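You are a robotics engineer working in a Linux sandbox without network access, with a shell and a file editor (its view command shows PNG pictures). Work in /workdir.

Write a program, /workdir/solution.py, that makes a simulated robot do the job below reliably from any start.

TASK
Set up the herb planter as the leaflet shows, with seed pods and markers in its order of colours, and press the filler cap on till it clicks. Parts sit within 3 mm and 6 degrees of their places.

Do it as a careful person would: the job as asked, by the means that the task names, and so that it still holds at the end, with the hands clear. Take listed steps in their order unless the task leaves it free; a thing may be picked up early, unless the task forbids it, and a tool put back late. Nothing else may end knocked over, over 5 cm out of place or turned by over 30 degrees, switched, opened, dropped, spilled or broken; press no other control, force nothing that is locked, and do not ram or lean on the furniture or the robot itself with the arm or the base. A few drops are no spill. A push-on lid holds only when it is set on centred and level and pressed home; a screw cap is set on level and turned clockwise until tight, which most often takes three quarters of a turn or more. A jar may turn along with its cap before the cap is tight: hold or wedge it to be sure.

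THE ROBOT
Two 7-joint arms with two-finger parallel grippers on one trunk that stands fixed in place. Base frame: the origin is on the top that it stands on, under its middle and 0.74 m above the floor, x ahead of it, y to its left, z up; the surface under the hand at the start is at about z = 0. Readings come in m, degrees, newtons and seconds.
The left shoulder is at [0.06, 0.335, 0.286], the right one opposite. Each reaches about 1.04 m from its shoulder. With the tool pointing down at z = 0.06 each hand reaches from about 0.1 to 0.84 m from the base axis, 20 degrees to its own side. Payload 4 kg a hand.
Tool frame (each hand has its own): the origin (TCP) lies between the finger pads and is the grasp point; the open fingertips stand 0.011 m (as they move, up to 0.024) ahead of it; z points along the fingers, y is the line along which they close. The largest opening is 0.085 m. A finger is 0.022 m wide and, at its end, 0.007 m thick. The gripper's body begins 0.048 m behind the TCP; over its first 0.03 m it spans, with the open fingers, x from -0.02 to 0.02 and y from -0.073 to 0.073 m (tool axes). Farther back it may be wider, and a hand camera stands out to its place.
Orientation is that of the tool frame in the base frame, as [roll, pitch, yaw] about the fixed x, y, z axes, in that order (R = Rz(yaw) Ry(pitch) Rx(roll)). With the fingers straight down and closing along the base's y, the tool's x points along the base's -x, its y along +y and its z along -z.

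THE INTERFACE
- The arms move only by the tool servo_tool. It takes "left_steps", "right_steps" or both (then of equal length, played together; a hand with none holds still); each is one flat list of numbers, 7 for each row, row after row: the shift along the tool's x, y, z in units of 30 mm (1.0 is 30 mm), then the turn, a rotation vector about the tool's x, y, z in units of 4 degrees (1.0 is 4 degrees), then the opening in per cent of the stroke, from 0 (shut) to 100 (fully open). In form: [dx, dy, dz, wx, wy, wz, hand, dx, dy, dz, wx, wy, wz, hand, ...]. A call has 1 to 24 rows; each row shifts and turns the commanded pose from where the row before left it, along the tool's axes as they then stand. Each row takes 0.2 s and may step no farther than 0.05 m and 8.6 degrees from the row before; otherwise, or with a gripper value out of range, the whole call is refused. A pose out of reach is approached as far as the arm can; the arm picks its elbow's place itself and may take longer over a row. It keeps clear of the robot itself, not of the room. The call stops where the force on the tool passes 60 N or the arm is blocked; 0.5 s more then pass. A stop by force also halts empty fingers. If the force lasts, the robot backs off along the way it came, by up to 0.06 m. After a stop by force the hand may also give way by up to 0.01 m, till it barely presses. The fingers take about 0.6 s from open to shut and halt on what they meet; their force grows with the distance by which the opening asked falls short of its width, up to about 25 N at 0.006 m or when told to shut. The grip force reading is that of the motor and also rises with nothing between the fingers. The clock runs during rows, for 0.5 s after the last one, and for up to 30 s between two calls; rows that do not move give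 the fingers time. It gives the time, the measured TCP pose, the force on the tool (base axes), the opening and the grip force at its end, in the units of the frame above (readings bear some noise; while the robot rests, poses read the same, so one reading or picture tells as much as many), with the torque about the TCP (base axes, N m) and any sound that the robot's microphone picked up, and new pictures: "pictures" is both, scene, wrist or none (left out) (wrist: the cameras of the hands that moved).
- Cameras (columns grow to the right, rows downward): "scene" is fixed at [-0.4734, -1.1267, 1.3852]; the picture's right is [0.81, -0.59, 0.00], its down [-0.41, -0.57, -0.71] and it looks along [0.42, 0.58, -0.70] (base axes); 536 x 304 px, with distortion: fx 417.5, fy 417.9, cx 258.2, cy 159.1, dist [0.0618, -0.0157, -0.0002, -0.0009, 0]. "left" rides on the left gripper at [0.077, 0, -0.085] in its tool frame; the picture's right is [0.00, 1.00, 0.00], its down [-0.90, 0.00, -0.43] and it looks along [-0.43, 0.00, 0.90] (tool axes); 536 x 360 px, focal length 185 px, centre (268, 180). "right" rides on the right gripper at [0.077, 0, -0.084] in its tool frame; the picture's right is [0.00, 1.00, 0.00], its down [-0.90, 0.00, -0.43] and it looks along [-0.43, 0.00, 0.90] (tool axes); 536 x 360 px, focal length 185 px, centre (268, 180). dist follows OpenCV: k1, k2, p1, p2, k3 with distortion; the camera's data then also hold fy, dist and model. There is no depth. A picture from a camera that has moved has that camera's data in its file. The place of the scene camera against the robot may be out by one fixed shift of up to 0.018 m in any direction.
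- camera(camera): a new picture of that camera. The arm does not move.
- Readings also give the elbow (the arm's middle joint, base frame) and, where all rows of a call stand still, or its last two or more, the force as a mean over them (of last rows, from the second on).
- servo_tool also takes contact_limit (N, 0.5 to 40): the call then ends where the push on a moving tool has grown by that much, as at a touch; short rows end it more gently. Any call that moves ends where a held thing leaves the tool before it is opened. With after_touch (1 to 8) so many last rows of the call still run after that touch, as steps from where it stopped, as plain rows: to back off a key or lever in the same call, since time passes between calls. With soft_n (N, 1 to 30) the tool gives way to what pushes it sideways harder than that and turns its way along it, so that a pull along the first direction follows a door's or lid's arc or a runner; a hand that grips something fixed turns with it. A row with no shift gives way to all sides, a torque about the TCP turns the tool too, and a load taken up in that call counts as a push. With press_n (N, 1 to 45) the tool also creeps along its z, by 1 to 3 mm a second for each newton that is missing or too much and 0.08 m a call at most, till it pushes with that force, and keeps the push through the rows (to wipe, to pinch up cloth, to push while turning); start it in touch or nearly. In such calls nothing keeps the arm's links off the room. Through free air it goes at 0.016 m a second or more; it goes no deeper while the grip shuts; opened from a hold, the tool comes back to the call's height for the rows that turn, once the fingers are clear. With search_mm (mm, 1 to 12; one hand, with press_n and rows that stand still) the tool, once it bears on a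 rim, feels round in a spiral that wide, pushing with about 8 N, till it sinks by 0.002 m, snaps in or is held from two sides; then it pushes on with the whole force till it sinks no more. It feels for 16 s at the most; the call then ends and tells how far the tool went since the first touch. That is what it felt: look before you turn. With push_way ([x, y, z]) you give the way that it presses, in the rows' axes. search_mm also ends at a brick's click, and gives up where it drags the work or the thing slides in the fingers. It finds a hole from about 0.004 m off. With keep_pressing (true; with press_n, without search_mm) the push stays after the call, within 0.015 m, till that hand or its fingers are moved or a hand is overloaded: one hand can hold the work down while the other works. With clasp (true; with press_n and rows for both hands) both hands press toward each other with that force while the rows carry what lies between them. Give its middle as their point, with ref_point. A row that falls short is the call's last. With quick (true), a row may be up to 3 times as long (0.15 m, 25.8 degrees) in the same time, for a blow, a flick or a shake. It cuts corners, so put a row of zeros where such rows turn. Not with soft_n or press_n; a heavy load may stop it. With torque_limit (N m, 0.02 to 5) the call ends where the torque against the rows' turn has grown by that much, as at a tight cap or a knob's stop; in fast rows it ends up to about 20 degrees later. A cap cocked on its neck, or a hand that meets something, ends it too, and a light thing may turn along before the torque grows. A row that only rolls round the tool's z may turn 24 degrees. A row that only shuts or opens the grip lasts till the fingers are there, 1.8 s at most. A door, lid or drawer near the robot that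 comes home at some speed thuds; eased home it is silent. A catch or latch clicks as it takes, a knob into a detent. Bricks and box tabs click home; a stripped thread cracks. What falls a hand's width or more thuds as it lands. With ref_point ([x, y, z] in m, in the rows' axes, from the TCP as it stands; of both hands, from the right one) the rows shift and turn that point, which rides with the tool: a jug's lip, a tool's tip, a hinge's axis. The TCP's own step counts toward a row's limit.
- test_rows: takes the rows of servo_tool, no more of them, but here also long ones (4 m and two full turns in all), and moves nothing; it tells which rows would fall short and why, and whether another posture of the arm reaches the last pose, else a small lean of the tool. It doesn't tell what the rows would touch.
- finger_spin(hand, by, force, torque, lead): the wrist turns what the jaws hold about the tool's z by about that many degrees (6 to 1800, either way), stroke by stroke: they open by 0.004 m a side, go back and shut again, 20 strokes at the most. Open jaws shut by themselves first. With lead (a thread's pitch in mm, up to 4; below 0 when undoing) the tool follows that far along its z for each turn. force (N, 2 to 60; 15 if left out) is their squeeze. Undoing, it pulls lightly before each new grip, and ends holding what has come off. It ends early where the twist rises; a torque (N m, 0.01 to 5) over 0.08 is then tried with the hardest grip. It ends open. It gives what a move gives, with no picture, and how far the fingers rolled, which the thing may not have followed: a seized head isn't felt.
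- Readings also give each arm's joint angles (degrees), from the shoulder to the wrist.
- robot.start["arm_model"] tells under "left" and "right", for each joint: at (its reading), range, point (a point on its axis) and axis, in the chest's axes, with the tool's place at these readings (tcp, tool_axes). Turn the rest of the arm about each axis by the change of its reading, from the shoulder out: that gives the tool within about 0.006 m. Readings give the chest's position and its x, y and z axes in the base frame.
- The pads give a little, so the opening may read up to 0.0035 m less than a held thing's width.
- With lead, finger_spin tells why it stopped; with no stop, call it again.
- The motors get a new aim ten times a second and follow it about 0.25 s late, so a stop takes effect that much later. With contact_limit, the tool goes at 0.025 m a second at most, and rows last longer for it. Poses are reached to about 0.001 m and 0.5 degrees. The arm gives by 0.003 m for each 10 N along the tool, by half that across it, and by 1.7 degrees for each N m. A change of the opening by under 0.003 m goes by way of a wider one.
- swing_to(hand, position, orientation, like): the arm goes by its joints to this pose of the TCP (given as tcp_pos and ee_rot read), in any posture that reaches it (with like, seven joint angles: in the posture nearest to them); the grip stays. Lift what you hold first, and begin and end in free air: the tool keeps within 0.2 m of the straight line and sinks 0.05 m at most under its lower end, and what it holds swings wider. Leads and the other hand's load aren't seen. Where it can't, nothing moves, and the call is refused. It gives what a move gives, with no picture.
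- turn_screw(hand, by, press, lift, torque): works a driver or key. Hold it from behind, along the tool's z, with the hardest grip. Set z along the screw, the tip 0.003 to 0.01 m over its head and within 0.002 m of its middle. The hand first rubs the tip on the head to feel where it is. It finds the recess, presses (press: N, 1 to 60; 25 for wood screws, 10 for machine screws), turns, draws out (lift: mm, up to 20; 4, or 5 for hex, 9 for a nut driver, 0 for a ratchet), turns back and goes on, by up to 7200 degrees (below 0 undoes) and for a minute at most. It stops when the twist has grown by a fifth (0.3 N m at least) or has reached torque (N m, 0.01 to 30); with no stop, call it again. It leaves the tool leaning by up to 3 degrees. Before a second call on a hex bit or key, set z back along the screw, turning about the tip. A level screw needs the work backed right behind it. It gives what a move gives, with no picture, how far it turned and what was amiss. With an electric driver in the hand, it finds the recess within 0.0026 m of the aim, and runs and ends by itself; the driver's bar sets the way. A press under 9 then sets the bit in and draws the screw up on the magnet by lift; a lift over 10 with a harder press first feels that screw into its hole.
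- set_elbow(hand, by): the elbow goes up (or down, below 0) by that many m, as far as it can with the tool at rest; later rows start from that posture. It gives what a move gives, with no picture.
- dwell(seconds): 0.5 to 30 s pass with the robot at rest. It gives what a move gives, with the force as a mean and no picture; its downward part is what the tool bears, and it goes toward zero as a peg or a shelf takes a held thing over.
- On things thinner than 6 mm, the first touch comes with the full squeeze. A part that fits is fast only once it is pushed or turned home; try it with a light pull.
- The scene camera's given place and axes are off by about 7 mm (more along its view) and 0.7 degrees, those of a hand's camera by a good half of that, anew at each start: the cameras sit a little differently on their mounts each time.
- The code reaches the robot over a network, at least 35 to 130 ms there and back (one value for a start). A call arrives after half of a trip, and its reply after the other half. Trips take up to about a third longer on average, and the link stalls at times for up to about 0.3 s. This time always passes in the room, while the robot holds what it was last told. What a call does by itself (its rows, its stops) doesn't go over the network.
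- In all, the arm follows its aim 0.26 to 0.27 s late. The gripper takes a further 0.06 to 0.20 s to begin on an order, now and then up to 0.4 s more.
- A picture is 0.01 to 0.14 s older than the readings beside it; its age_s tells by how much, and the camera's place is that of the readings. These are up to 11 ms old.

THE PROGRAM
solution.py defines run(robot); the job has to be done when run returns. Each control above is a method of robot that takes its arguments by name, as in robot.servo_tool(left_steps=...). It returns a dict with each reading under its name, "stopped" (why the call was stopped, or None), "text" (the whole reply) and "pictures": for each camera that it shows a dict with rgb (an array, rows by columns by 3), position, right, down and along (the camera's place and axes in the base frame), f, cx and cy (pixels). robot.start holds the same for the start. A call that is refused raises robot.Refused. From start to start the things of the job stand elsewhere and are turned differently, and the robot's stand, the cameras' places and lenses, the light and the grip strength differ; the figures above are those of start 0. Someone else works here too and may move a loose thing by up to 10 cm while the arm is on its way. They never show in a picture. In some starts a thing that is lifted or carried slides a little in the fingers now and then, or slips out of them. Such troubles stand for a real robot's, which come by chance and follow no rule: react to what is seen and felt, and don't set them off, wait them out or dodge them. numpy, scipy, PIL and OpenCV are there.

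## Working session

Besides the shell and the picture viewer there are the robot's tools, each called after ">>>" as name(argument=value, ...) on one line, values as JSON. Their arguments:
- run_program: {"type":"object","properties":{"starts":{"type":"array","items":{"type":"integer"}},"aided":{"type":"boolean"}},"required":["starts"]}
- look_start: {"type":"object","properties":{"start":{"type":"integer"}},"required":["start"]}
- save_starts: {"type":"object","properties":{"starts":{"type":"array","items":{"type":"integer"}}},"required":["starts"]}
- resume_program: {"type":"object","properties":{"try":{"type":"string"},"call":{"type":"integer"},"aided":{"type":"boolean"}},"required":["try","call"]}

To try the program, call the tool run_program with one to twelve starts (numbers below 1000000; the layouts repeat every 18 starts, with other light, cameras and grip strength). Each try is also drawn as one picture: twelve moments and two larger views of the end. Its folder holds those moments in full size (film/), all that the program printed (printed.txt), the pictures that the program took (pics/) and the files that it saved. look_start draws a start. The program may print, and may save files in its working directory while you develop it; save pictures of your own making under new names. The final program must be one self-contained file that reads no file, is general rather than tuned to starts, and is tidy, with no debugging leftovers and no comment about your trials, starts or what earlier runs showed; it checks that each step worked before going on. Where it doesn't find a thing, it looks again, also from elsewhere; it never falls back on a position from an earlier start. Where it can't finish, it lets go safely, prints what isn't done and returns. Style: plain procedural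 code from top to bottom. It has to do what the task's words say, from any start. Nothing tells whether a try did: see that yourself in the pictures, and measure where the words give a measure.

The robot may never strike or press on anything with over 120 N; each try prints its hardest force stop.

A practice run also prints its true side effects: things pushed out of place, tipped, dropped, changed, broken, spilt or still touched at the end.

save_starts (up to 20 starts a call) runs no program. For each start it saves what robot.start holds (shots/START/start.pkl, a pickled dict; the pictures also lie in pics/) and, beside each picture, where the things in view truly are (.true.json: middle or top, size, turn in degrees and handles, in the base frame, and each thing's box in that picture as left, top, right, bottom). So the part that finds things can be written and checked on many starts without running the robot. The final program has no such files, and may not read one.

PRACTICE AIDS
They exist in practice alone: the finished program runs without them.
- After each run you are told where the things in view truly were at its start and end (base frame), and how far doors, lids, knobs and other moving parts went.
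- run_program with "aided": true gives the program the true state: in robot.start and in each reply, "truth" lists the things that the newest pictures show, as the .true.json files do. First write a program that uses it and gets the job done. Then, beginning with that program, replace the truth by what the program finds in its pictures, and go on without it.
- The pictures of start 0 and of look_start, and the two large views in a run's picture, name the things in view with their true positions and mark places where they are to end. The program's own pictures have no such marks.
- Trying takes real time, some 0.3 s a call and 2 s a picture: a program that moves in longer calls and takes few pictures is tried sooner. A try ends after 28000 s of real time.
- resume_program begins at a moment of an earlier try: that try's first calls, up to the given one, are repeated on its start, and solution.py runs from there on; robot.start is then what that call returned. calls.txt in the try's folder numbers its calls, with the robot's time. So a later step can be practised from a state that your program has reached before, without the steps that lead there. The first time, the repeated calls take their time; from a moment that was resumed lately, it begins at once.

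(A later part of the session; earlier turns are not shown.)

```bash
cd /workdir && cat src/c_arm.py
```

```text
# ---------------------------------------------------------------- the arms

ELBOW_SWIVEL = {'left': -22.0, 'right': 0.0}
TRUNK = [rod(np.zeros(3), np.array([0, 0, 0.11]), 0.055),
         (np.array([-0.02, 0, 0.09]), np.eye(3), np.array([0.06, 0.02, 0.025]), 0.02),
         rod(np.array([0, 0, 0.1]), np.array([-0.2, 0, 0.6]), 0.025)]


def begin(robot):
    """The program's state: latest readings, arm models and all that is known about the table."""
    w = dict(robot=robot, read=robot.start, arm={}, gap={}, mount={}, views=[], things=[], room=[], held={},
             park={}, failed=[])
    for hand in HANDS:
        model, chest = robot.start['arm_model'][hand], robot.start['chest position']
        points, tcp = np.add(model['point'], chest), np.add(model['tcp'], chest)
        w['arm'][hand] = dict(
            joints=np.array(model['at']), points=points, axes=unit(np.array(model['axis'])), tcp=tcp,
            tool=np.array(model['tool_axes']).T, shoulder=np.r_[points[0, :2], points[1, 2]],
            upper=np.linalg.norm(points[3] - points[1]), fore=np.linalg.norm(points[5] - points[3]),
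            wrist=np.linalg.norm(tcp - points[5]))
        w['gap'][hand] = OPEN
        w['mount'][hand] = np.zeros(6)
    return w


def other(hand):
    return HANDS[hand == 'left']


def pose(w, hand):
    axes = Rotation.from_euler('xyz', w['read'][hand + '_ee_rot'], degrees=True).as_matrix()
    return np.array(w['read'][hand + '_tcp_pos'], float), axes


def width(w, hand):
    return w['read'][hand + '_gripper_width']


def fingertip(gap):
    """How far the fingertips stand ahead of the TCP at this opening."""
    return 0.011 + 0.05715 * (np.sqrt(1 - ((gap / 2 - 0.0057) / 0.05715) ** 2) - np.cos(0.7))


def finger_sections(gap):
    """Cross-sections of one finger and its links: z, inner y, outer y, half width in x."""
    g, z = gap / 2, fingertip(gap)
    return np.array([[z, g, g + 0.007, 0.011], [z - 0.007, g, g + 0.0135, 0.011], [z - 0.037, g, g + 0.0135, 0.011],
                     [z - 0.043, g, g + 0.031, 0.014], [-0.072, 0.008, 0.057 + 0.4 * g, 0.02],
                     [-0.1, 0.0, 0.057 + 0.4 * g, 0.02]])


def hand_points(gap):
    """Points on the gripper and its camera in the tool frame, and the room to leave round each."""
    sections = finger_sections(gap)
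    points = []
    for behind in (0, 3.5, 7, 13, 20, 28, 37, 43, 52, 64, 78, 94, 110):
        z = sections[0, 0] - behind / 1000
        inner, outer, half = (np.interp(-z, -sections[:, 0], sections[:, k]) for k in (1, 2, 3))
        for side in (-1, 1):
            points += [[x * half, side * y, z] for x in (-1, 0, 1) for y in (inner, outer)]
    points += itertools.product((-0.015, 0.015), (-0.015, 0, 0.015), (-0.052,))
    points += itertools.product((0.05, 0.07, 0.09), (-0.022, 0, 0.022), (-0.08,))
    points += itertools.product((0.1,), (-0.022, 0, 0.022), (-0.105, -0.125))
    points = np.array(points)
    return points, np.interp(-points[:, 2], [0.0, 0.08], [0.0, 0.008])


def posture(w, hand, p, R):
    """Elbow, wrist and joint figures of the arm for tool poses (p, R), its elbow held as usual."""
    arm, z = w['arm'][hand], R[..., 2]
    wrist = p - arm['wrist'] * z
    span = np.linalg.norm(wrist - arm['shoulder'], axis=-1, keepdims=True)
    along = (wrist - arm['shoulder']) / span
    up = unit(UP - along * along[..., 2:])
    left, swivel = np.cross(up, along), np.radians(ELBOW_SWIVEL[hand])
    ahead = (arm['upper'] ** 2 - arm['fore'] ** 2 + span ** 2) / (2 * span)
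    aside = np.sqrt(np.maximum(arm['upper'] ** 2 - ahead ** 2, 0))
    elbow = arm['shoulder'] + ahead * along + aside * (np.cos(swivel) * up + np.sin(swivel) * left)
    fore = unit(wrist - elbow)
    out = unit(fore - z * dot(fore, z)[..., None])
    roll = np.degrees(np.arctan2(dot(np.cross(out, R[..., 0]), z), -dot(out, R[..., 0]))) % 360
    twist = angle(np.cross(out, z), np.cross(elbow - arm['shoulder'], fore))
    return dict(wrist=wrist, elbow=elbow, span=span[..., 0], along=along, up=up, left=left, out=out,
                bend=angle(fore, z), roll=roll, twist=twist)


def ease(w, hand, p, R):
    """How far poses lie within the joints' ranges, roughly in degrees; below zero they are out of reach."""
    g = posture(w, hand, p, R)
    return np.min([(g['span'] - 0.256) * 300, (0.718 - g['span']) * 300, g['bend'] - 20, 108 - g['bend'],
                   g['roll'] - 40, 325 - g['roll'], 120 - g['twist']], axis=0)


def arm_solids(w, hand, p, R, elbow=None):
    g = posture(w, hand, p, R)
    elbow = g['elbow'] if elbow is None else np.array(elbow)
    return [rod(w['arm'][hand]['shoulder'], elbow, 0.055), rod(elbow, g['wrist'], 0.055),
            rod(g['wrist'] - 0.05 * R[:, 2], p - 0.1 * R[:, 2], 0.05),
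            (p + R @ [0.04, 0, -0.05], R, np.array([0.06, 0.07, 0.075]), 0.005)]


def column(w, hand):
    shoulder = w['arm'][hand]['shoulder']
    return rod(shoulder * [1, 1, 0], shoulder + 0.05 * UP, 0.058)


def obstacles(w, hand, but=None, parked=False):
    """All that this hand has to keep clear of, with the other arm where it is, or parked."""
    far = other(hand)
    arm = (arm_solids(w, far, *w['park'][far]) if parked and w['park'] else
           arm_solids(w, far, *pose(w, far), w['read'][far + '_elbow']))
    things = [solid for thing in w['things'] if thing is not but and thing is not w['held'].get(hand)
              for solid in solids_of(thing)]
    return w['room'] + TRUNK + [column(w, far)] + arm + things


def clearance(w, hand, p, R, gap, solids, load=None):
    """Free room, up to 0.025 m, round the hand, its load (points in the tool frame) and the arm at poses (p, R)."""
    (points, margins), own = hand_points(gap), solids + [column(w, hand)]
    tips = margins < 0.002
    groups = [(points[tips], margins[tips]), (points[~tips], margins[~tips]),
              (np.outer(np.linspace(-0.115, -0.31, 8), UP), 0.052)] + ([] if load is None else [(load, 0)])
    rooms = [(distance(own, p[:, None] + points @ R.transpose(0, 2, 1), 0.025 + np.max(margins)) - margins).min(1)
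             for points, margins in groups]
    g, t = posture(w, hand, p, R), np.linspace(0, 1, 7)[1:, None, None]
    links = np.concatenate([g['elbow'] * t + w['arm'][hand]['shoulder'] * (1 - t), g['elbow'] * t + g['wrist'] * (1 - t)])
    return np.min(rooms + [distance(solids, links).min(0) - 0.07], axis=0)


def swivel(w, hand):
    """The elbow's lean from upright, in degrees; positive to the left."""
    g = posture(w, hand, *pose(w, hand))
    elbow = w['read'][hand + '_elbow'] - w['arm'][hand]['shoulder']
    return np.degrees(np.arctan2(elbow @ g['left'], elbow @ g['up']))


def forward(arm, joints):
    """Tool position, tool axes and elbow for these joint angles."""
    R, shift = np.eye(3), np.zeros(3)
    for i, (point, axis) in enumerate(zip(arm['points'], arm['axes'])):
        if i == 3:
            elbow = R @ point + shift
        step = turn(axis, joints[i] - arm['joints'][i])
        R, shift = R @ step, shift + R @ (point - step @ point)
    return R @ arm['tcp'] + shift, R @ arm['tool'], elbow


def tend_elbow(w, hand):
    """Keeps the right elbow up and the left one leaning inward, away from the wall beside it."""
    now, (p, R) = swivel(w, hand), pose(w, hand)
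    if (-48 < now < -10) if hand == 'left' else abs(now) < 28:
        return
    elbow = posture(w, hand, p, R)['elbow']
    if hand == 'right' or now < -3:
        w['read'] = w['robot'].set_elbow(hand=hand, by=float(elbow[2] - w['read'][hand + '_elbow'][2]))
    elif p[2] > 0.16:
        start = np.array(w['read'][hand + '_joint angles'])

        def miss(joints):
            p1, R1, elbow1 = forward(w['arm'][hand], joints)
            return np.r_[p1 - p, 0.2 * Rotation.from_matrix(R.T @ R1).as_rotvec(), 0.1 * (elbow1 - elbow),
                         1e-5 * (joints - start)]
        try:
            w['read'] = w['robot'].swing_to(hand=hand, position=p.tolist(), orientation=w['read'][hand + '_ee_rot'],
                                            like=least_squares(miss, start).x.tolist())
        except w['robot'].Refused:
            pass
    log('elbow', hand, round(now), round(swivel(w, hand)))  # DEV


# ---------------------------------------------------------------- moving

def rows_for(start, poses, gap):
    (p, R), rows = start, []
    for p1, R1 in poses:
        spin = Rotation.from_matrix(R.T @ R1).as_rotvec(degrees=True)
        rows += [*(R.T @ (p1 - p) / 0.03), *(spin / 4), 100 * min(gap / OPEN, 1)]
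        p, R = p1, R1
    return [float(x) for x in rows]


def play(w, hand, poses, **options):
    """One servo call through these poses, counted from the measured pose; returns its reply."""
    rows = rows_for(pose(w, hand), poses, w['gap'][hand])
    w['read'] = w['robot'].servo_tool(**{hand + '_steps': rows}, **options)
    trace(w, hand, poses, options)  # DEV
    return w['read']


def rest(w, hand, rows=1, **options):
    return play(w, hand, [pose(w, hand)] * rows, **options)


def grip(w, hand, gap):
    w['gap'][hand] = gap
    rest(w, hand)


def is_at(w, hand, p, R):
    p1, R1 = pose(w, hand)
    return np.linalg.norm(p1 - p) < 0.012 and Rotation.from_matrix(R.T @ R1).magnitude() < np.radians(4)


def line(start, p, R, step=0.035):
    spin = Rotation.from_matrix(start[1].T @ R).as_rotvec(degrees=True)
    count = int(max(np.linalg.norm(p - start[0]) / step, np.linalg.norm(spin) / 7)) + 1
    return [(start[0] + (p - start[0]) * t, start[1] @ turn(spin, t)) for t in np.linspace(0, 1, count + 1)[1:]]


def follow(w, hand, poses, chunk=24, **options):
    """Plays the poses in as many calls as it takes; tells whether the last one was reached."""
    for first in range(0, len(poses), chunk):
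        part = poses[first:first + chunk]
        reply = play(w, hand, line(pose(w, hand), *part[0], 0.049) + part[1:], **options)
        if reply['stopped'] or not is_at(w, hand, *part[-1]):
            return False
    return True


def go(w, hand, p, R=None, step=0.035, **options):
    """A straight move."""
    start = pose(w, hand)
    return follow(w, hand, line(start, p, start[1] if R is None else R, step), 20, **options)


def settle(w, hand, p, R, within=0.0004):
    """Works off the sideways error that is left after a move."""
    for _ in range(5):
        now = pose(w, hand)[0]
        if np.linalg.norm((now - p)[:2]) < within or not go(w, hand, np.r_[p[:2], now[2]], R):
            return


def arc(w, hand, start, goal, inward, upward):
    """Poses that swing the wrist round the shoulder from start to goal, bowed inward and upward."""
    shoulder, ends = w['arm'][hand]['shoulder'], []
    for p, R in (start, goal):
        g = posture(w, hand, p, R)
        x, y, _ = g['wrist'] - shoulder
        bearing = np.degrees(np.arctan2(y, x))
        ends.append(np.r_[bearing, np.hypot(x, y), p[2], g['roll'], turn(UP, -bearing) @ R[:, 2]])
    if np.allclose(start[0], pose(w, hand)[0]):
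        last_joint = w['read'][hand + '_joint angles'][6] * (1 if hand == 'right' else -1)
        ends[0][3] += 360 * np.round((180 + last_joint - ends[0][3]) / 360)
    t = np.linspace(0, 1, 121)[:, None]
    path, bow = ends[0] + (ends[1] - ends[0]) * t, np.minimum(1, 1.3 * np.sin(np.pi * t[:, 0]))
    around = turn(UP, path[:, 0])
    z = unit(np.einsum('nij,nj->ni', around, path[:, 4:]))
    radius = np.maximum(path[:, 1] - inward * bow, np.minimum(path[:, 1], 0.27))
    p = shoulder + around[:, :, 0] * radius[:, None] + w['arm'][hand]['wrist'] * z
    p[:, 2] = path[:, 2] + upward * bow
    out, roll = posture(w, hand, p, np.stack([z] * 3, -1))['out'], np.radians(path[:, 3:4])
    x = np.cross(z, out) * np.sin(roll) - out * np.cos(roll)
    R = np.stack([x, np.cross(z, x), z], -1)
    turned = np.degrees(Rotation.from_matrix(R[:-1].transpose(0, 2, 1) @ R[1:]).magnitude())
    rows = np.r_[0, np.cumsum(np.maximum(np.linalg.norm(np.diff(p, axis=0), axis=1) / 0.04, turned / 6.8) + 1e-6)]
    keep = np.searchsorted(rows, np.linspace(0, rows[-1], int(rows[-1]) + 2)[1:-1])
    keep = np.unique(np.r_[keep, len(p) - 1])
    return p[keep], R[keep]


def route(w, hand, p, R):
    """The roomiest short arc from here to a pose, as a list of poses; None if each one touches something."""
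    start, load = pose(w, hand), load_points(w, hand)
    solids = obstacles(w, hand) + [half_space(UP * CRUISE, UP)]
    gap = max(w['gap'][hand], width(w, hand))
    ends = np.array([start[0], p]), np.array([start[1], R])
    wanted = min(0.012, clearance(w, hand, *ends, gap, solids, load).min() - 0.001)
    least_ease = min(0, ease(w, hand, *ends).min()) - 6
    best = (-np.inf, None)
    for inward, upward in sorted(itertools.product((0, 0.07, -0.07, 0.15, 0.25), (0, 0.05, 0.11, 0.2)),
                                 key=lambda bow: abs(bow[0]) + bow[1]):
        ps, Rs = arc(w, hand, start, (p, R), inward, upward)
        room = min(clearance(w, hand, ps, Rs, gap, solids, load).min(),
                   0.02 + 0.003 * (ease(w, hand, ps, Rs).min() - least_ease) * 3)
        if room > best[0]:
            best = (room, list(zip(ps, Rs)))
        if room >= wanted:
            break
    return best[1] if best[0] > min(0.002, wanted - 0.002) else None


def travel(w, hand, p, R):
    """Moves through free air to a pose; tells whether the hand got there."""
    for _ in range(3):
        tend_elbow(w, hand)
        poses = route(w, hand, p, R)
        if poses is None:
            log('no route', hand, p)  # DEV
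            return False
        chunk = 7 if hand == 'left' else 20
        for first in range(0, len(poses), chunk):
            if not follow(w, hand, poses[first:first + chunk]):
                break
            tend_elbow(w, hand)
        if is_at(w, hand, p, R):
            return True
        if w['read']['stopped']:
            return False
    return False
```

```bash
cd /workdir && cat src/d_vision.py src/e_finding.py
```

```text
# ---------------------------------------------------------------- seeing

PITCH = np.radians(25.5)
CAMERA_AT = np.array([0.077, 0.0, -0.085])
CAMERA_AXES = np.array([[0, 1, 0], [-np.cos(PITCH), 0, -np.sin(PITCH)], [-np.sin(PITCH), 0, np.cos(PITCH)]]).T
# The way in which red, green and blue change from the surroundings into each tone.
CONTRAST = dict(green=(-0.6, 1, -0.5), purple=(0.3, -1.1, 0.8), yellow=(0.1, 0.7, -1.1), red=(1, -1.2, 0),
                blue=(-1, 0, 0.9), orange=(1, -0.6, -0.7), black=(-0.35, -0.35, -0.2), brown=(-0.3, -0.4, -0.2),
                white=(0, 0.3, 0.7), clear=(-1.5, 1, 0.5), tank=(-2.5, 2.3, 0.2))


def camera(w, view):
    """Place and axes of the camera that took a view: the tool's pose and the calibrated mount."""
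    (p, R), mount = view['tool'], w['mount'][view['hand']]
    return p + R @ (CAMERA_AT + CAMERA_AXES @ mount[:3]), R @ CAMERA_AXES @ turn(np.degrees(mount[3:]), 1.0)


def project(view, cam, points):
    local = (points - cam[0]) @ cam[1]
    return local[..., :2] / np.maximum(local[..., 2:], 0.002) * view['focal'] + view['centre']


def sample(image, pixels):
    pixels = np.float32(pixels)
    return np.float32(cv2.remap(image, pixels[..., 0], pixels[..., 1], cv2.INTER_LINEAR))


def finger_mask(w, view):
    """1 where the picture is not hidden by the gripper."""
    (p, R), cam = view['tool'], camera(w, view)
    sections = finger_sections(view['gap'])
    lumps = [[(x * half, side * y, z) for z, inner, outer, half in sections[k:k + 2] for x in (-1, 1) for y in (inner, outer)]
             for k in range(len(sections) - 1) for side in (-1, 1)]
    lumps.append(list(itertools.product((-0.015, 0.015), (-0.03, 0.03), (-0.05, -0.1))))
    hidden = np.zeros(view['rgb'].shape[:2], np.uint8)
    for lump in lumps:
        pixels = np.clip(project(view, cam, p + np.array(lump) @ R.T), -9000, 9000)
        cv2.fillConvexPoly(hidden, cv2.convexHull(np.int32(pixels)), 1)
    hidden[[0, -1]] = hidden[:, [0, -1]] = 1
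    size = 3 if w['mount'][view['hand']].any() else 21
    return 1 - cv2.dilate(hidden, np.ones((size, size), np.uint8))


def white_balance(rgb):
    """Takes out the colour cast, from the commonest near-grey colour: that of table and walls."""
    pixels = rgb[::4, ::4].reshape(-1, 3)
    pixels = np.log(pixels[(pixels.min(1) > 45) & (pixels.max(1) < 245)])
    casts, cast = pixels - pixels.mean(1, keepdims=True), np.array([0.04, 0.0, -0.04])
    for radius in (0.25, 0.16, 0.12):
        near = np.linalg.norm(casts - cast, axis=1) < radius
        if near.sum() > 200:
            cast = np.median(casts[near], axis=0)
    return np.uint8(np.minimum(rgb * np.float32(np.exp(-cast)) + 0.5, 255))


def make_view(w, hand, reply):
    picture = reply['pictures'][hand]
    rgb = white_balance(cv2.GaussianBlur(np.float32(picture['rgb']), (0, 0), 0.6))
    view = dict(hand=hand, tool=pose(w, hand), gap=width(w, hand), time=reply['t'], rgb=rgb, focal=picture['f'],
                centre=np.array([picture['cx'], picture['cy']]) - 0.5, blocks=obstacles_to_sight(w, hand))
    view['free'] = finger_mask(w, view)
    return view


def obstacles_to_sight(w, hand):
    far = other(hand)
    return TRUNK + [column(w, hand), column(w, far)] + arm_solids(w, far, *pose(w, far), w['read'][far + '_elbow'])


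def look(w, hand):
    """Takes a picture with the hand at rest; those of an empty hand are kept."""
    reply = rest(w, hand, pictures='wrist')
    dump(w, hand, reply)  # DEV
    view = make_view(w, hand, reply)
    if hand not in w['held']:
        w['views'].append(view)
    return view


def in_sight(w, view, points, but=()):
    """Which points the view shows, given the gripper, the robot and the known things in between."""
    cam = camera(w, view)
    seen = sample(view['free'], project(view, cam, points)[None])[0] > 0.99
    if seen.any():
        solids = view['blocks'] + w.get('leaflet', []) + [
            solid for thing in w['things'] if thing['kind'] != 'dome' and not any(thing is t for t in but)
            and thing.get('since', 0) <= view['time'] for solid in solids_of(thing)]
        ray = cam[0] - points[seen]
        length = np.linalg.norm(ray, axis=1)[:, None]
        reach = np.minimum(np.geomspace(0.003, 0.5, 32), length)
        seen[seen] = distance(solids, points[seen, None] + reach[..., None] * unit(ray)[:, None], 0.001).min(1) > -0.0005
    return seen


def outline(thing, view, cam):
    """Points on the edges that a thing shows to a camera, their outward normals in the picture, and their tones."""
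    eye = (cam[0] - thing['p']) @ thing['R']
    parts = [part for part in SHAPES[thing['kind']] if part['tone'] or thing['kind'] == 'deck']
    hulls = []
    for part in parts:
        points = part['rings'].reshape(-1, 3)
        pixels = project(view, cam, to_world(thing, points))
        order = cv2.convexHull(np.float32(pixels), returnPoints=False).ravel()
        order = np.r_[order, order[0]]
        sides = np.diff(pixels[order], axis=0)
        hulls.append((points[order], pixels[order[:-1]], unit(sides[:, ::-1] * [1, -1]), np.linalg.norm(sides, axis=1)))
    edges = []
    for part, (points, _, normals, lengths) in zip(parts, hulls):
        run = np.r_[0, np.cumsum(lengths)]
        count = int(np.clip(run[-1] / 2.5, 8, 130))
        at = (np.arange(count) + 0.5) / count * run[-1]
        edges.append((part, np.transpose([np.interp(at, run, points[:, k]) for k in range(3)]),
                      normals[np.searchsorted(run, at) - 1]))
    for x, y, radius in np.array(HOLES.get(thing['kind'], [])) / 1000:
        out = turn(UP, np.linspace(0, 360, int(radius * 1500) + 6, endpoint=False))[:, :, 0]
        points = [x, y, 0] + radius * out
        points[:, 2] = parts[0]['rings'][np.int32(dot(out, eye - points) * eye[2] > 0), 0, 2]
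        ends = project(view, cam, to_world(thing, [points, points + 1e-4 * np.cross(UP, out)]))
        edges.append((parts[0], points, unit((ends[1] - ends[0])[:, ::-1] * [1, -1]) * np.sign(eye[2])))
    found = []
    for part, points, normals in edges:
        if part['tone'] is None:
            continue
        pixels = project(view, cam, to_world(thing, points))
        keep = np.ones(len(points), bool)
        for rival, (_, corner, normal, _) in zip(parts, hulls):
            nearer = np.linalg.norm(rival['centre'] - eye) < np.linalg.norm(part['centre'] - eye)
            if rival is not part and (rival['tone'] in (part['tone'], None) or part['tone'] == 'clear'
                                      or nearer and rival['tone'] != 'clear'):
                keep &= ((pixels + normals) @ normal.T - dot(corner, normal)).max(1) > 0
        found.append((points[keep], normals[keep], np.tile(CONTRAST[tone_of(thing, part)], (keep.sum(), 1))))
    return [np.concatenate(each) for each in zip(*found)]


def find_edges(view, pixels, normals, contrast, reach):
    """Searches along each normal for the edge of the tone: its offset in pixels and its strength (0 to 1)."""
    steps = np.arange(-reach - 1.5, reach + 1.51, 0.5)
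    along = normals[:, ::-1] * [0.8, -0.8]
    profile = sum(sample(view['rgb'], (pixels + k * along)[:, None] + steps[:, None] * normals[:, None])
                  for k in (-1, 1)) / 2
    change = profile[:, :-4] - profile[:, 4:]
    level = (profile[:, :-4] + profile[:, 4:]).mean(-1) / 2 + 30
    slope = np.maximum(dot(change, contrast[:, None]), 0)
    strength = slope / (slope + 0.1 * level)
    steps, rows = steps[2:-2], np.arange(len(pixels))
    peak = (slope[:, 1:-1] >= slope[:, :-2]) & (slope[:, 1:-1] >= slope[:, 2:])
    best = 1 + np.argmax(peak * strength[:, 1:-1] * np.exp(-0.5 * (steps[1:-1] / reach) ** 2), axis=1)
    a, b, c = (slope[rows, best + k] for k in (-1, 0, 1))
    offset = steps[best] + 0.5 * np.clip(0.5 * (a - c) / np.minimum(a - 2 * b + c, -1e-6), -0.5, 0.5)
    return offset, strength[rows, best] * peak[rows, best - 1]


def fit(w, things, views, reaches=(4, 3, 2, 1.5), give=(10, 10, 10, 10, 10, 10), mounts=False, but=(),
        axes=np.eye(3)):
    """Moves things (and the camera mounts) till their outlines lie on the edges in the views.

    `give` is how far a thing is expected to shift (mm) and turn (degrees) along and about `axes`.
    Sets each thing's 'match', the share of its outline that was found, and 'seen', the number of points tried.
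    """
    count = 6 * len(things) + 12
    prior = np.r_[np.tile(np.multiply(give, [1e-3] * 3 + [np.pi / 180] * 3), len(things)),
                  np.tile([0.004] * 3 + [0.008] * 3, 2) * (1 if mounts else 1e-5)] ** -2.0
    moved = np.r_[np.zeros(count - 12), np.concatenate([w['mount'][hand] for hand in HANDS]) * mounts]
    models = {}
    for round_, reach in enumerate(reaches):
        normal, pull = np.diag(prior), -prior * moved
        for i, thing in enumerate(things):
            hits, centre = [], middle(thing)
            for j, view in enumerate(views):
                cam = camera(w, view)
                if round_ % 2 == 0:
                    model = outline(thing, view, cam) if ((centre - cam[0]) @ cam[1])[2] > 0.03 else None
                    seen = in_sight(w, view, to_world(thing, model[0]), [thing, *but]) if model else np.zeros(1)
                    models[i, j] = [each[seen] for each in model] if seen.sum() > 4 else None
                if models[i, j] is None:
                    continue
                points, normals, contrast = models[i, j]
                points = to_world(thing, points)
                pixels = project(view, cam, points)
                offset, strength = find_edges(view, pixels, normals, contrast, reach)
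                hits.append(np.minimum(strength / 0.5, 1) * np.exp(-0.5 * (offset / 0.8) ** 2))
                depth = ((points - cam[0]) @ cam[1][:, 2])[:, None]
                slope = np.c_[normals * view['focal'], -dot(normals, pixels - view['centre'])] @ cam[1].T / depth
                rows, k = np.zeros((len(points), count)), count - 12 + 6 * HANDS.index(view['hand'])
                rows[:, 6 * i:6 * i + 6] = np.c_[slope @ axes, np.cross(points - centre, slope) @ axes]
                rows[:, k:k + 6] = -np.c_[slope @ cam[1], np.cross(points - cam[0], slope) @ cam[1]]
                weight = strength ** 2 / (1 + (offset / (0.3 * reach)) ** 2) / 0.5
                normal += rows.T @ (rows * weight[:, None])
                pull += rows.T @ (offset * weight)
            hits = np.concatenate(hits + [[]])
            thing['match'], thing['seen'] = hits.sum() / (len(hits) + 5), len(hits)
        step = np.linalg.solve(normal, pull)
        moved += step
        for thing, change in zip(things, step.reshape(-1, 6)):
            centre, spin, axis = middle(thing), axes @ change[3:], thing['R'][:, 2]
            spin = turn(np.degrees(spin - axis * (spin @ axis) * (thing['kind'] in ROUND)), 1.0)
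            thing['p'], thing['R'] = centre + axes @ change[:3] + spin @ (thing['p'] - centre), spin @ thing['R']
        if mounts:
            w['mount'].update(zip(HANDS, moved[-12:].reshape(2, 6).copy()))


# ---------------------------------------------------------------- finding things

TABLE = (np.array([-0.12, -0.9]), np.array([0.82, 0.9]))
# Hue, its leeway and the least saturation of each colour.
HUES = dict(red=(2, 13, 0.45), orange=(22, 9, 0.68), yellow=(50, 10, 0.62), green=(102, 33, 0.42),
            blue=(217, 20, 0.42), purple=(283, 30, 0.32), tank=(140, 55, 0.12))


def ramp(x, low, high):
    return np.clip((x - low) / (high - low), 0, 1)


def tone_map(rgb, tone):
    """How much each pixel looks like a tone, from 0 to 1."""
    hue, saturation, value = cv2.split(cv2.cvtColor(rgb, cv2.COLOR_RGB2HSV))
    if tone == 'black':
        return ramp(value, 75, 50) * ramp(value * saturation, 24, 14)
    if tone == 'white':
        return rgb[..., 2] / 255
    if tone == 'ink':
        grey = cv2.GaussianBlur(rgb.mean(2), (0, 0), 0.8)
        return 1 - (grey + 10) / (cv2.morphologyEx(grey, cv2.MORPH_CLOSE, np.ones((25, 25), np.uint8)) + 10)
    if tone == 'ring':
        ridge = cv2.morphologyEx(rgb[..., 2], cv2.MORPH_TOPHAT, np.ones((7, 7), np.uint8))
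        return ramp(ridge / (value + 20), 0.02, 0.16)
    centre, leeway, least = HUES[tone]
    return (ramp(abs((hue - centre + 180) % 360 - 180), leeway * 1.25, leeway * 0.75)
            * ramp(saturation, least - 0.06, least + 0.06) * ramp(value, 15, 35))


def toned(view, tone):
    if tone not in view:
        view[tone] = np.uint8(255 * np.clip(tone_map(np.float32(view['rgb']), tone), 0, 1))
    return view[tone]


def agreement(w, views, tone, points, sights=None):
    """How far the views that show these points (rows, columns, 3) agree that they have the tone."""
    total, weight = np.zeros((2,) + points.shape[:2], np.float32)
    for view, sight in zip(views, sights or itertools.repeat(1)):
        if np.any(sight):
            pixels = project(view, camera(w, view), points)
            shown = sample(view['free'], pixels) * sight
            total += sample(toned(view, tone), pixels) * shown / 255
            weight += shown
    return total / (weight + 0.3)


def grid(area, step, z):
    x, y = np.meshgrid(*[np.arange(a, b, step) for a, b in zip(*area)], indexing='ij')
    return np.float32(np.dstack([x, y, np.full_like(x, z)]))


def sights_of(w, views, area, step, z):
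    """For each view, which cells of a grid it shows."""
    coarse, size = grid(area, 0.015, z), grid(area, step, z).shape[1::-1]
    return [cv2.resize(np.float32(in_sight(w, view, coarse.reshape(-1, 3))).reshape(coarse.shape[:2]), size) for view in views]


def find_large(w, views, kind, area=TABLE):
    """The tank or the deck, by its shape from above."""
    plate = SHAPES[kind][0]
    z, (length, breadth) = plate['rings'][1, 0, 2], plate['rings'][1].max(0)[:2]
    floor = FLOORS[1] * 0.7 * (kind == 'deck')
    cells = grid(area, 0.004, z + floor)
    seen = agreement(w, views, plate['tone'], cells, sights_of(w, views, area, 0.004, z + floor))
    seen = np.pad(seen, 42, mode='edge')
    around, found = grid(([-0.168] * 2, [0.17] * 2), 0.004, 0), []
    for yaw in range(0, 180, 3):
        x, y, _ = (around @ turn(UP, yaw)).transpose(2, 0, 1)
        outside = np.maximum(abs(x) - length, abs(y) - breadth)
        inside = outside < 0
        for hole_x, _, radius in np.array(HOLES.get(kind, [])[:4]) / 1000:
            inside &= np.hypot(x - hole_x, y) > radius
        counted = (outside < 0.008) if kind == 'deck' else (abs(outside) < 0.02)
        kernel = np.float32(counted * (inside - inside[counted].mean()))
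        score = cv2.matchTemplate(seen, kernel, cv2.TM_CCORR) / (kernel ** 2).sum()
        best = np.unravel_index(score.argmax(), score.shape)
        found.append((score[best], yaw, np.r_[cells[best][:2], floor]))
    _, yaw, p = max(found, key=lambda each: each[0])
    trials = [new_thing(kind, p, turn(UP, yaw - half)) for half in ((0, 180) if kind == 'deck' else (180,))]
    for trial in trials:
        fit(w, [trial], views, (8, 6, 4, 3), give=(10, 10, 3, 2, 2, 5))
    return max(trials, key=lambda trial: trial['match'])


def views_of(w, views, point, count, but=()):
    """The nearest views that show a point."""
    near = sorted(views, key=lambda view: np.linalg.norm(camera(w, view)[0] - point))
    return list(itertools.islice((view for view in near if in_sight(w, view, point[None], but)[0]), count))


def lowest(thing):
    return to_world(thing, corners(thing['kind']))[:, 2].min()


def resting(kind, fallen):
    """The orientations in which a loose part can stand, or lie."""
    if fallen:
        return [turn(UP, yaw) @ turn([1, 0, 0], LYING[kind]) for yaw in range(0, 360, 30)] + [turn([1, 0, 0], 180)]
    return [turn(UP, -yaw) for yaw in range(0, 1 if kind in ROUND else 180, 30)]


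def ground(w, thing, views):
    """Sets a part that all but rests on the table or a board exactly on it, and fits it again."""
    floor = min(FLOORS, key=lambda z: abs(z - lowest(thing)))
    rest = min((0, LYING.get(thing['kind'], 0), 180), key=lambda degrees: abs(degrees - tilt(thing)))
    if abs(lowest(thing) - floor) < 0.004 and abs(tilt(thing) - rest) < (5 if thing['kind'] == 'dome' else 9):
        trial, centre = dict(thing), middle(thing)
        trial['R'] = turn(unit(np.cross(UP, thing['R'][:, 2])), rest - tilt(thing)) @ thing['R']
        trial['p'] = thing['p'] + centre - middle(trial)
        trial['p'][2] += floor - lowest(trial)
        fit(w, [trial], views, (2, 1.5), give=(5, 5, 0.01, 0.01, 0.01, 10), but=[thing])
        if trial['match'] > thing['match'] - 0.08:
            thing.update(trial)


def spots(w, views, tone, area, sights):
    """Places at which the views agree on a tone, the clearest first."""
    heights = (0.004, 0.012) if tone == 'ring' else (0.008, 0.02, 0.038, 0.062)
    cells = np.array([grid(area, 0.0025, z) for z in heights])
    layers = np.array([agreement(w, views, tone, layer, sights) for layer in cells])
    if tone == 'ring':
        radius = np.linalg.norm(grid(([-0.035] * 2, [0.036] * 2), 0.0025, 0), axis=2)
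        ring, beside = np.exp(-((radius - 0.0227) / 0.002) ** 2), np.exp(-((abs(radius - 0.0227) - 0.007) / 0.002) ** 2)
        layers = np.array([cv2.filter2D(layer, -1, ring / ring.sum() - beside / beside.sum()) for layer in layers])
    else:
        layers = ndimage.gaussian_filter(layers, (0, 1, 1) if tone in COLOURS + ('orange', 'blue') else (0, 5, 5))
    wide = ndimage.gaussian_filter(layers, (0, 3, 3)) * 0.3 * (tone != 'ring') + layers
    peaks = (wide == ndimage.maximum_filter(wide, (9, 15, 15))) & (layers > (0.14 if tone == 'ring' else 0.25))
    log('spots', tone, np.round(np.sort(layers[peaks])[::-1], 2))  # DEV
    return np.float64(cells[peaks][np.argsort(-wide[peaks])][:10])


def centred(w, views, tone, spot, z):
    """The middle of the patch of a tone near a spot, at a height."""
    cells = grid((spot[:2] - 0.04, spot[:2] + 0.04), 0.002, z)
    seen = agreement(w, views, tone, cells) ** 3 + 1e-6
    for _ in range(3 * (tone != 'ring')):
        weight = seen * (np.linalg.norm((cells - spot)[..., :2], axis=2) < 0.026)
        spot = np.tensordot(weight, cells, 2) / (weight.sum() + 1e-9)
    return spot[:2]


def identify(w, views, spot, kinds, tone):
    """The part, of these kinds, whose outline fits best at a spot."""
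    views, trials = views_of(w, views, spot, 6), []
    for fallen in (False, True):
        for kind in kinds:
            for R in resting(kind, fallen):
                trial = new_thing(kind, np.zeros(3), R, tone if tone in COLOURS else None)
                mark = middle(trial) if kind == 'cup' else to_world(trial, SHAPES[kind][0]['centre'])
                z = 0.004 - lowest(trial)
                if abs(z + mark[2] - spot[2]) < 0.045:
                    trial['p'] = np.r_[centred(w, views, tone, spot, z + mark[2]) - mark[:2], z]
                    fit(w, [trial], views[:3], (6, 4, 2), give=(6, 6, 3, 4, 4, 15))
                    trials.append(trial)
        for trial in sorted(trials, key=lambda trial: -trial['match'])[:3]:
            fit(w, [trial], views, (3, 2, 1.5, 1.5), give=(5, 5, 3, 6, 6, 10))
            trial['sure'] = trial['match'] * (-0.006 < lowest(trial) < 0.016)
        best = max(trials, key=lambda trial: trial.get('sure', 0), default={})
        if best.get('sure', 0) > (0.5 if tone == 'ring' else 0.75):
            break
    log('   spot', spot, best and name(best), best.get('sure', 0), best.get('seen'), best and round(tilt(best)))  # DEV
    if best.get('sure', 0) < 0.5:
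        return None
    best['since'] = min(view['time'] for view in views)
    ground(w, best, views)
    return best


def missing(w):
    """Kind and colour of each small part that has not been found."""
    wanted = (list(itertools.product(('pod', 'marker'), COLOURS)) + [('cap', None), ('gauge', None)]
              + [('cup', None), ('dome', None)] * 4)
    for thing in w['things']:
        if (thing['kind'], thing['colour']) in wanted:
            wanted.remove((thing['kind'], thing['colour']))
    return wanted


def find_parts(w, views, area):
    """Adds to the known things the missing parts that the views show within an area."""
    area = np.maximum(area[0], w['table'][0]), np.minimum(area[1], w['table'][1])
    sights, marks = sights_of(w, views, area, 0.0025, 0.03), dict(cap='blue', gauge='orange', cup='black', dome='ring')
    for tone in dict.fromkeys(colour or marks[kind] for kind, colour in missing(w)):
        colour, found = tone if tone in COLOURS else None, []
        kinds = [kind for kind, own in dict.fromkeys(missing(w)) if (own or marks[kind]) == tone]
        for spot in spots(w, views, tone, area, sights):
            taken = [thing for thing in found if thing['sure'] > (0.58 if tone == 'ring' else 0.7)]
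            if all(sum(thing['kind'] == kind for thing in taken) >= missing(w).count((kind, colour)) for kind in kinds):
                break
            if distance([solid for thing in w['things'] + taken for solid in solids_of(thing)], spot) > 0:
                found += filter(None, [identify(w, views, spot, kinds, tone)])
        for thing in sorted(found, key=lambda thing: -thing['sure']):
            others = [solid for known in w['things'] for solid in solids_of(known)]
            if (thing['kind'], colour) in missing(w) and distance(others, middle(thing)) > 0.001:
                w['things'].append(thing)
```

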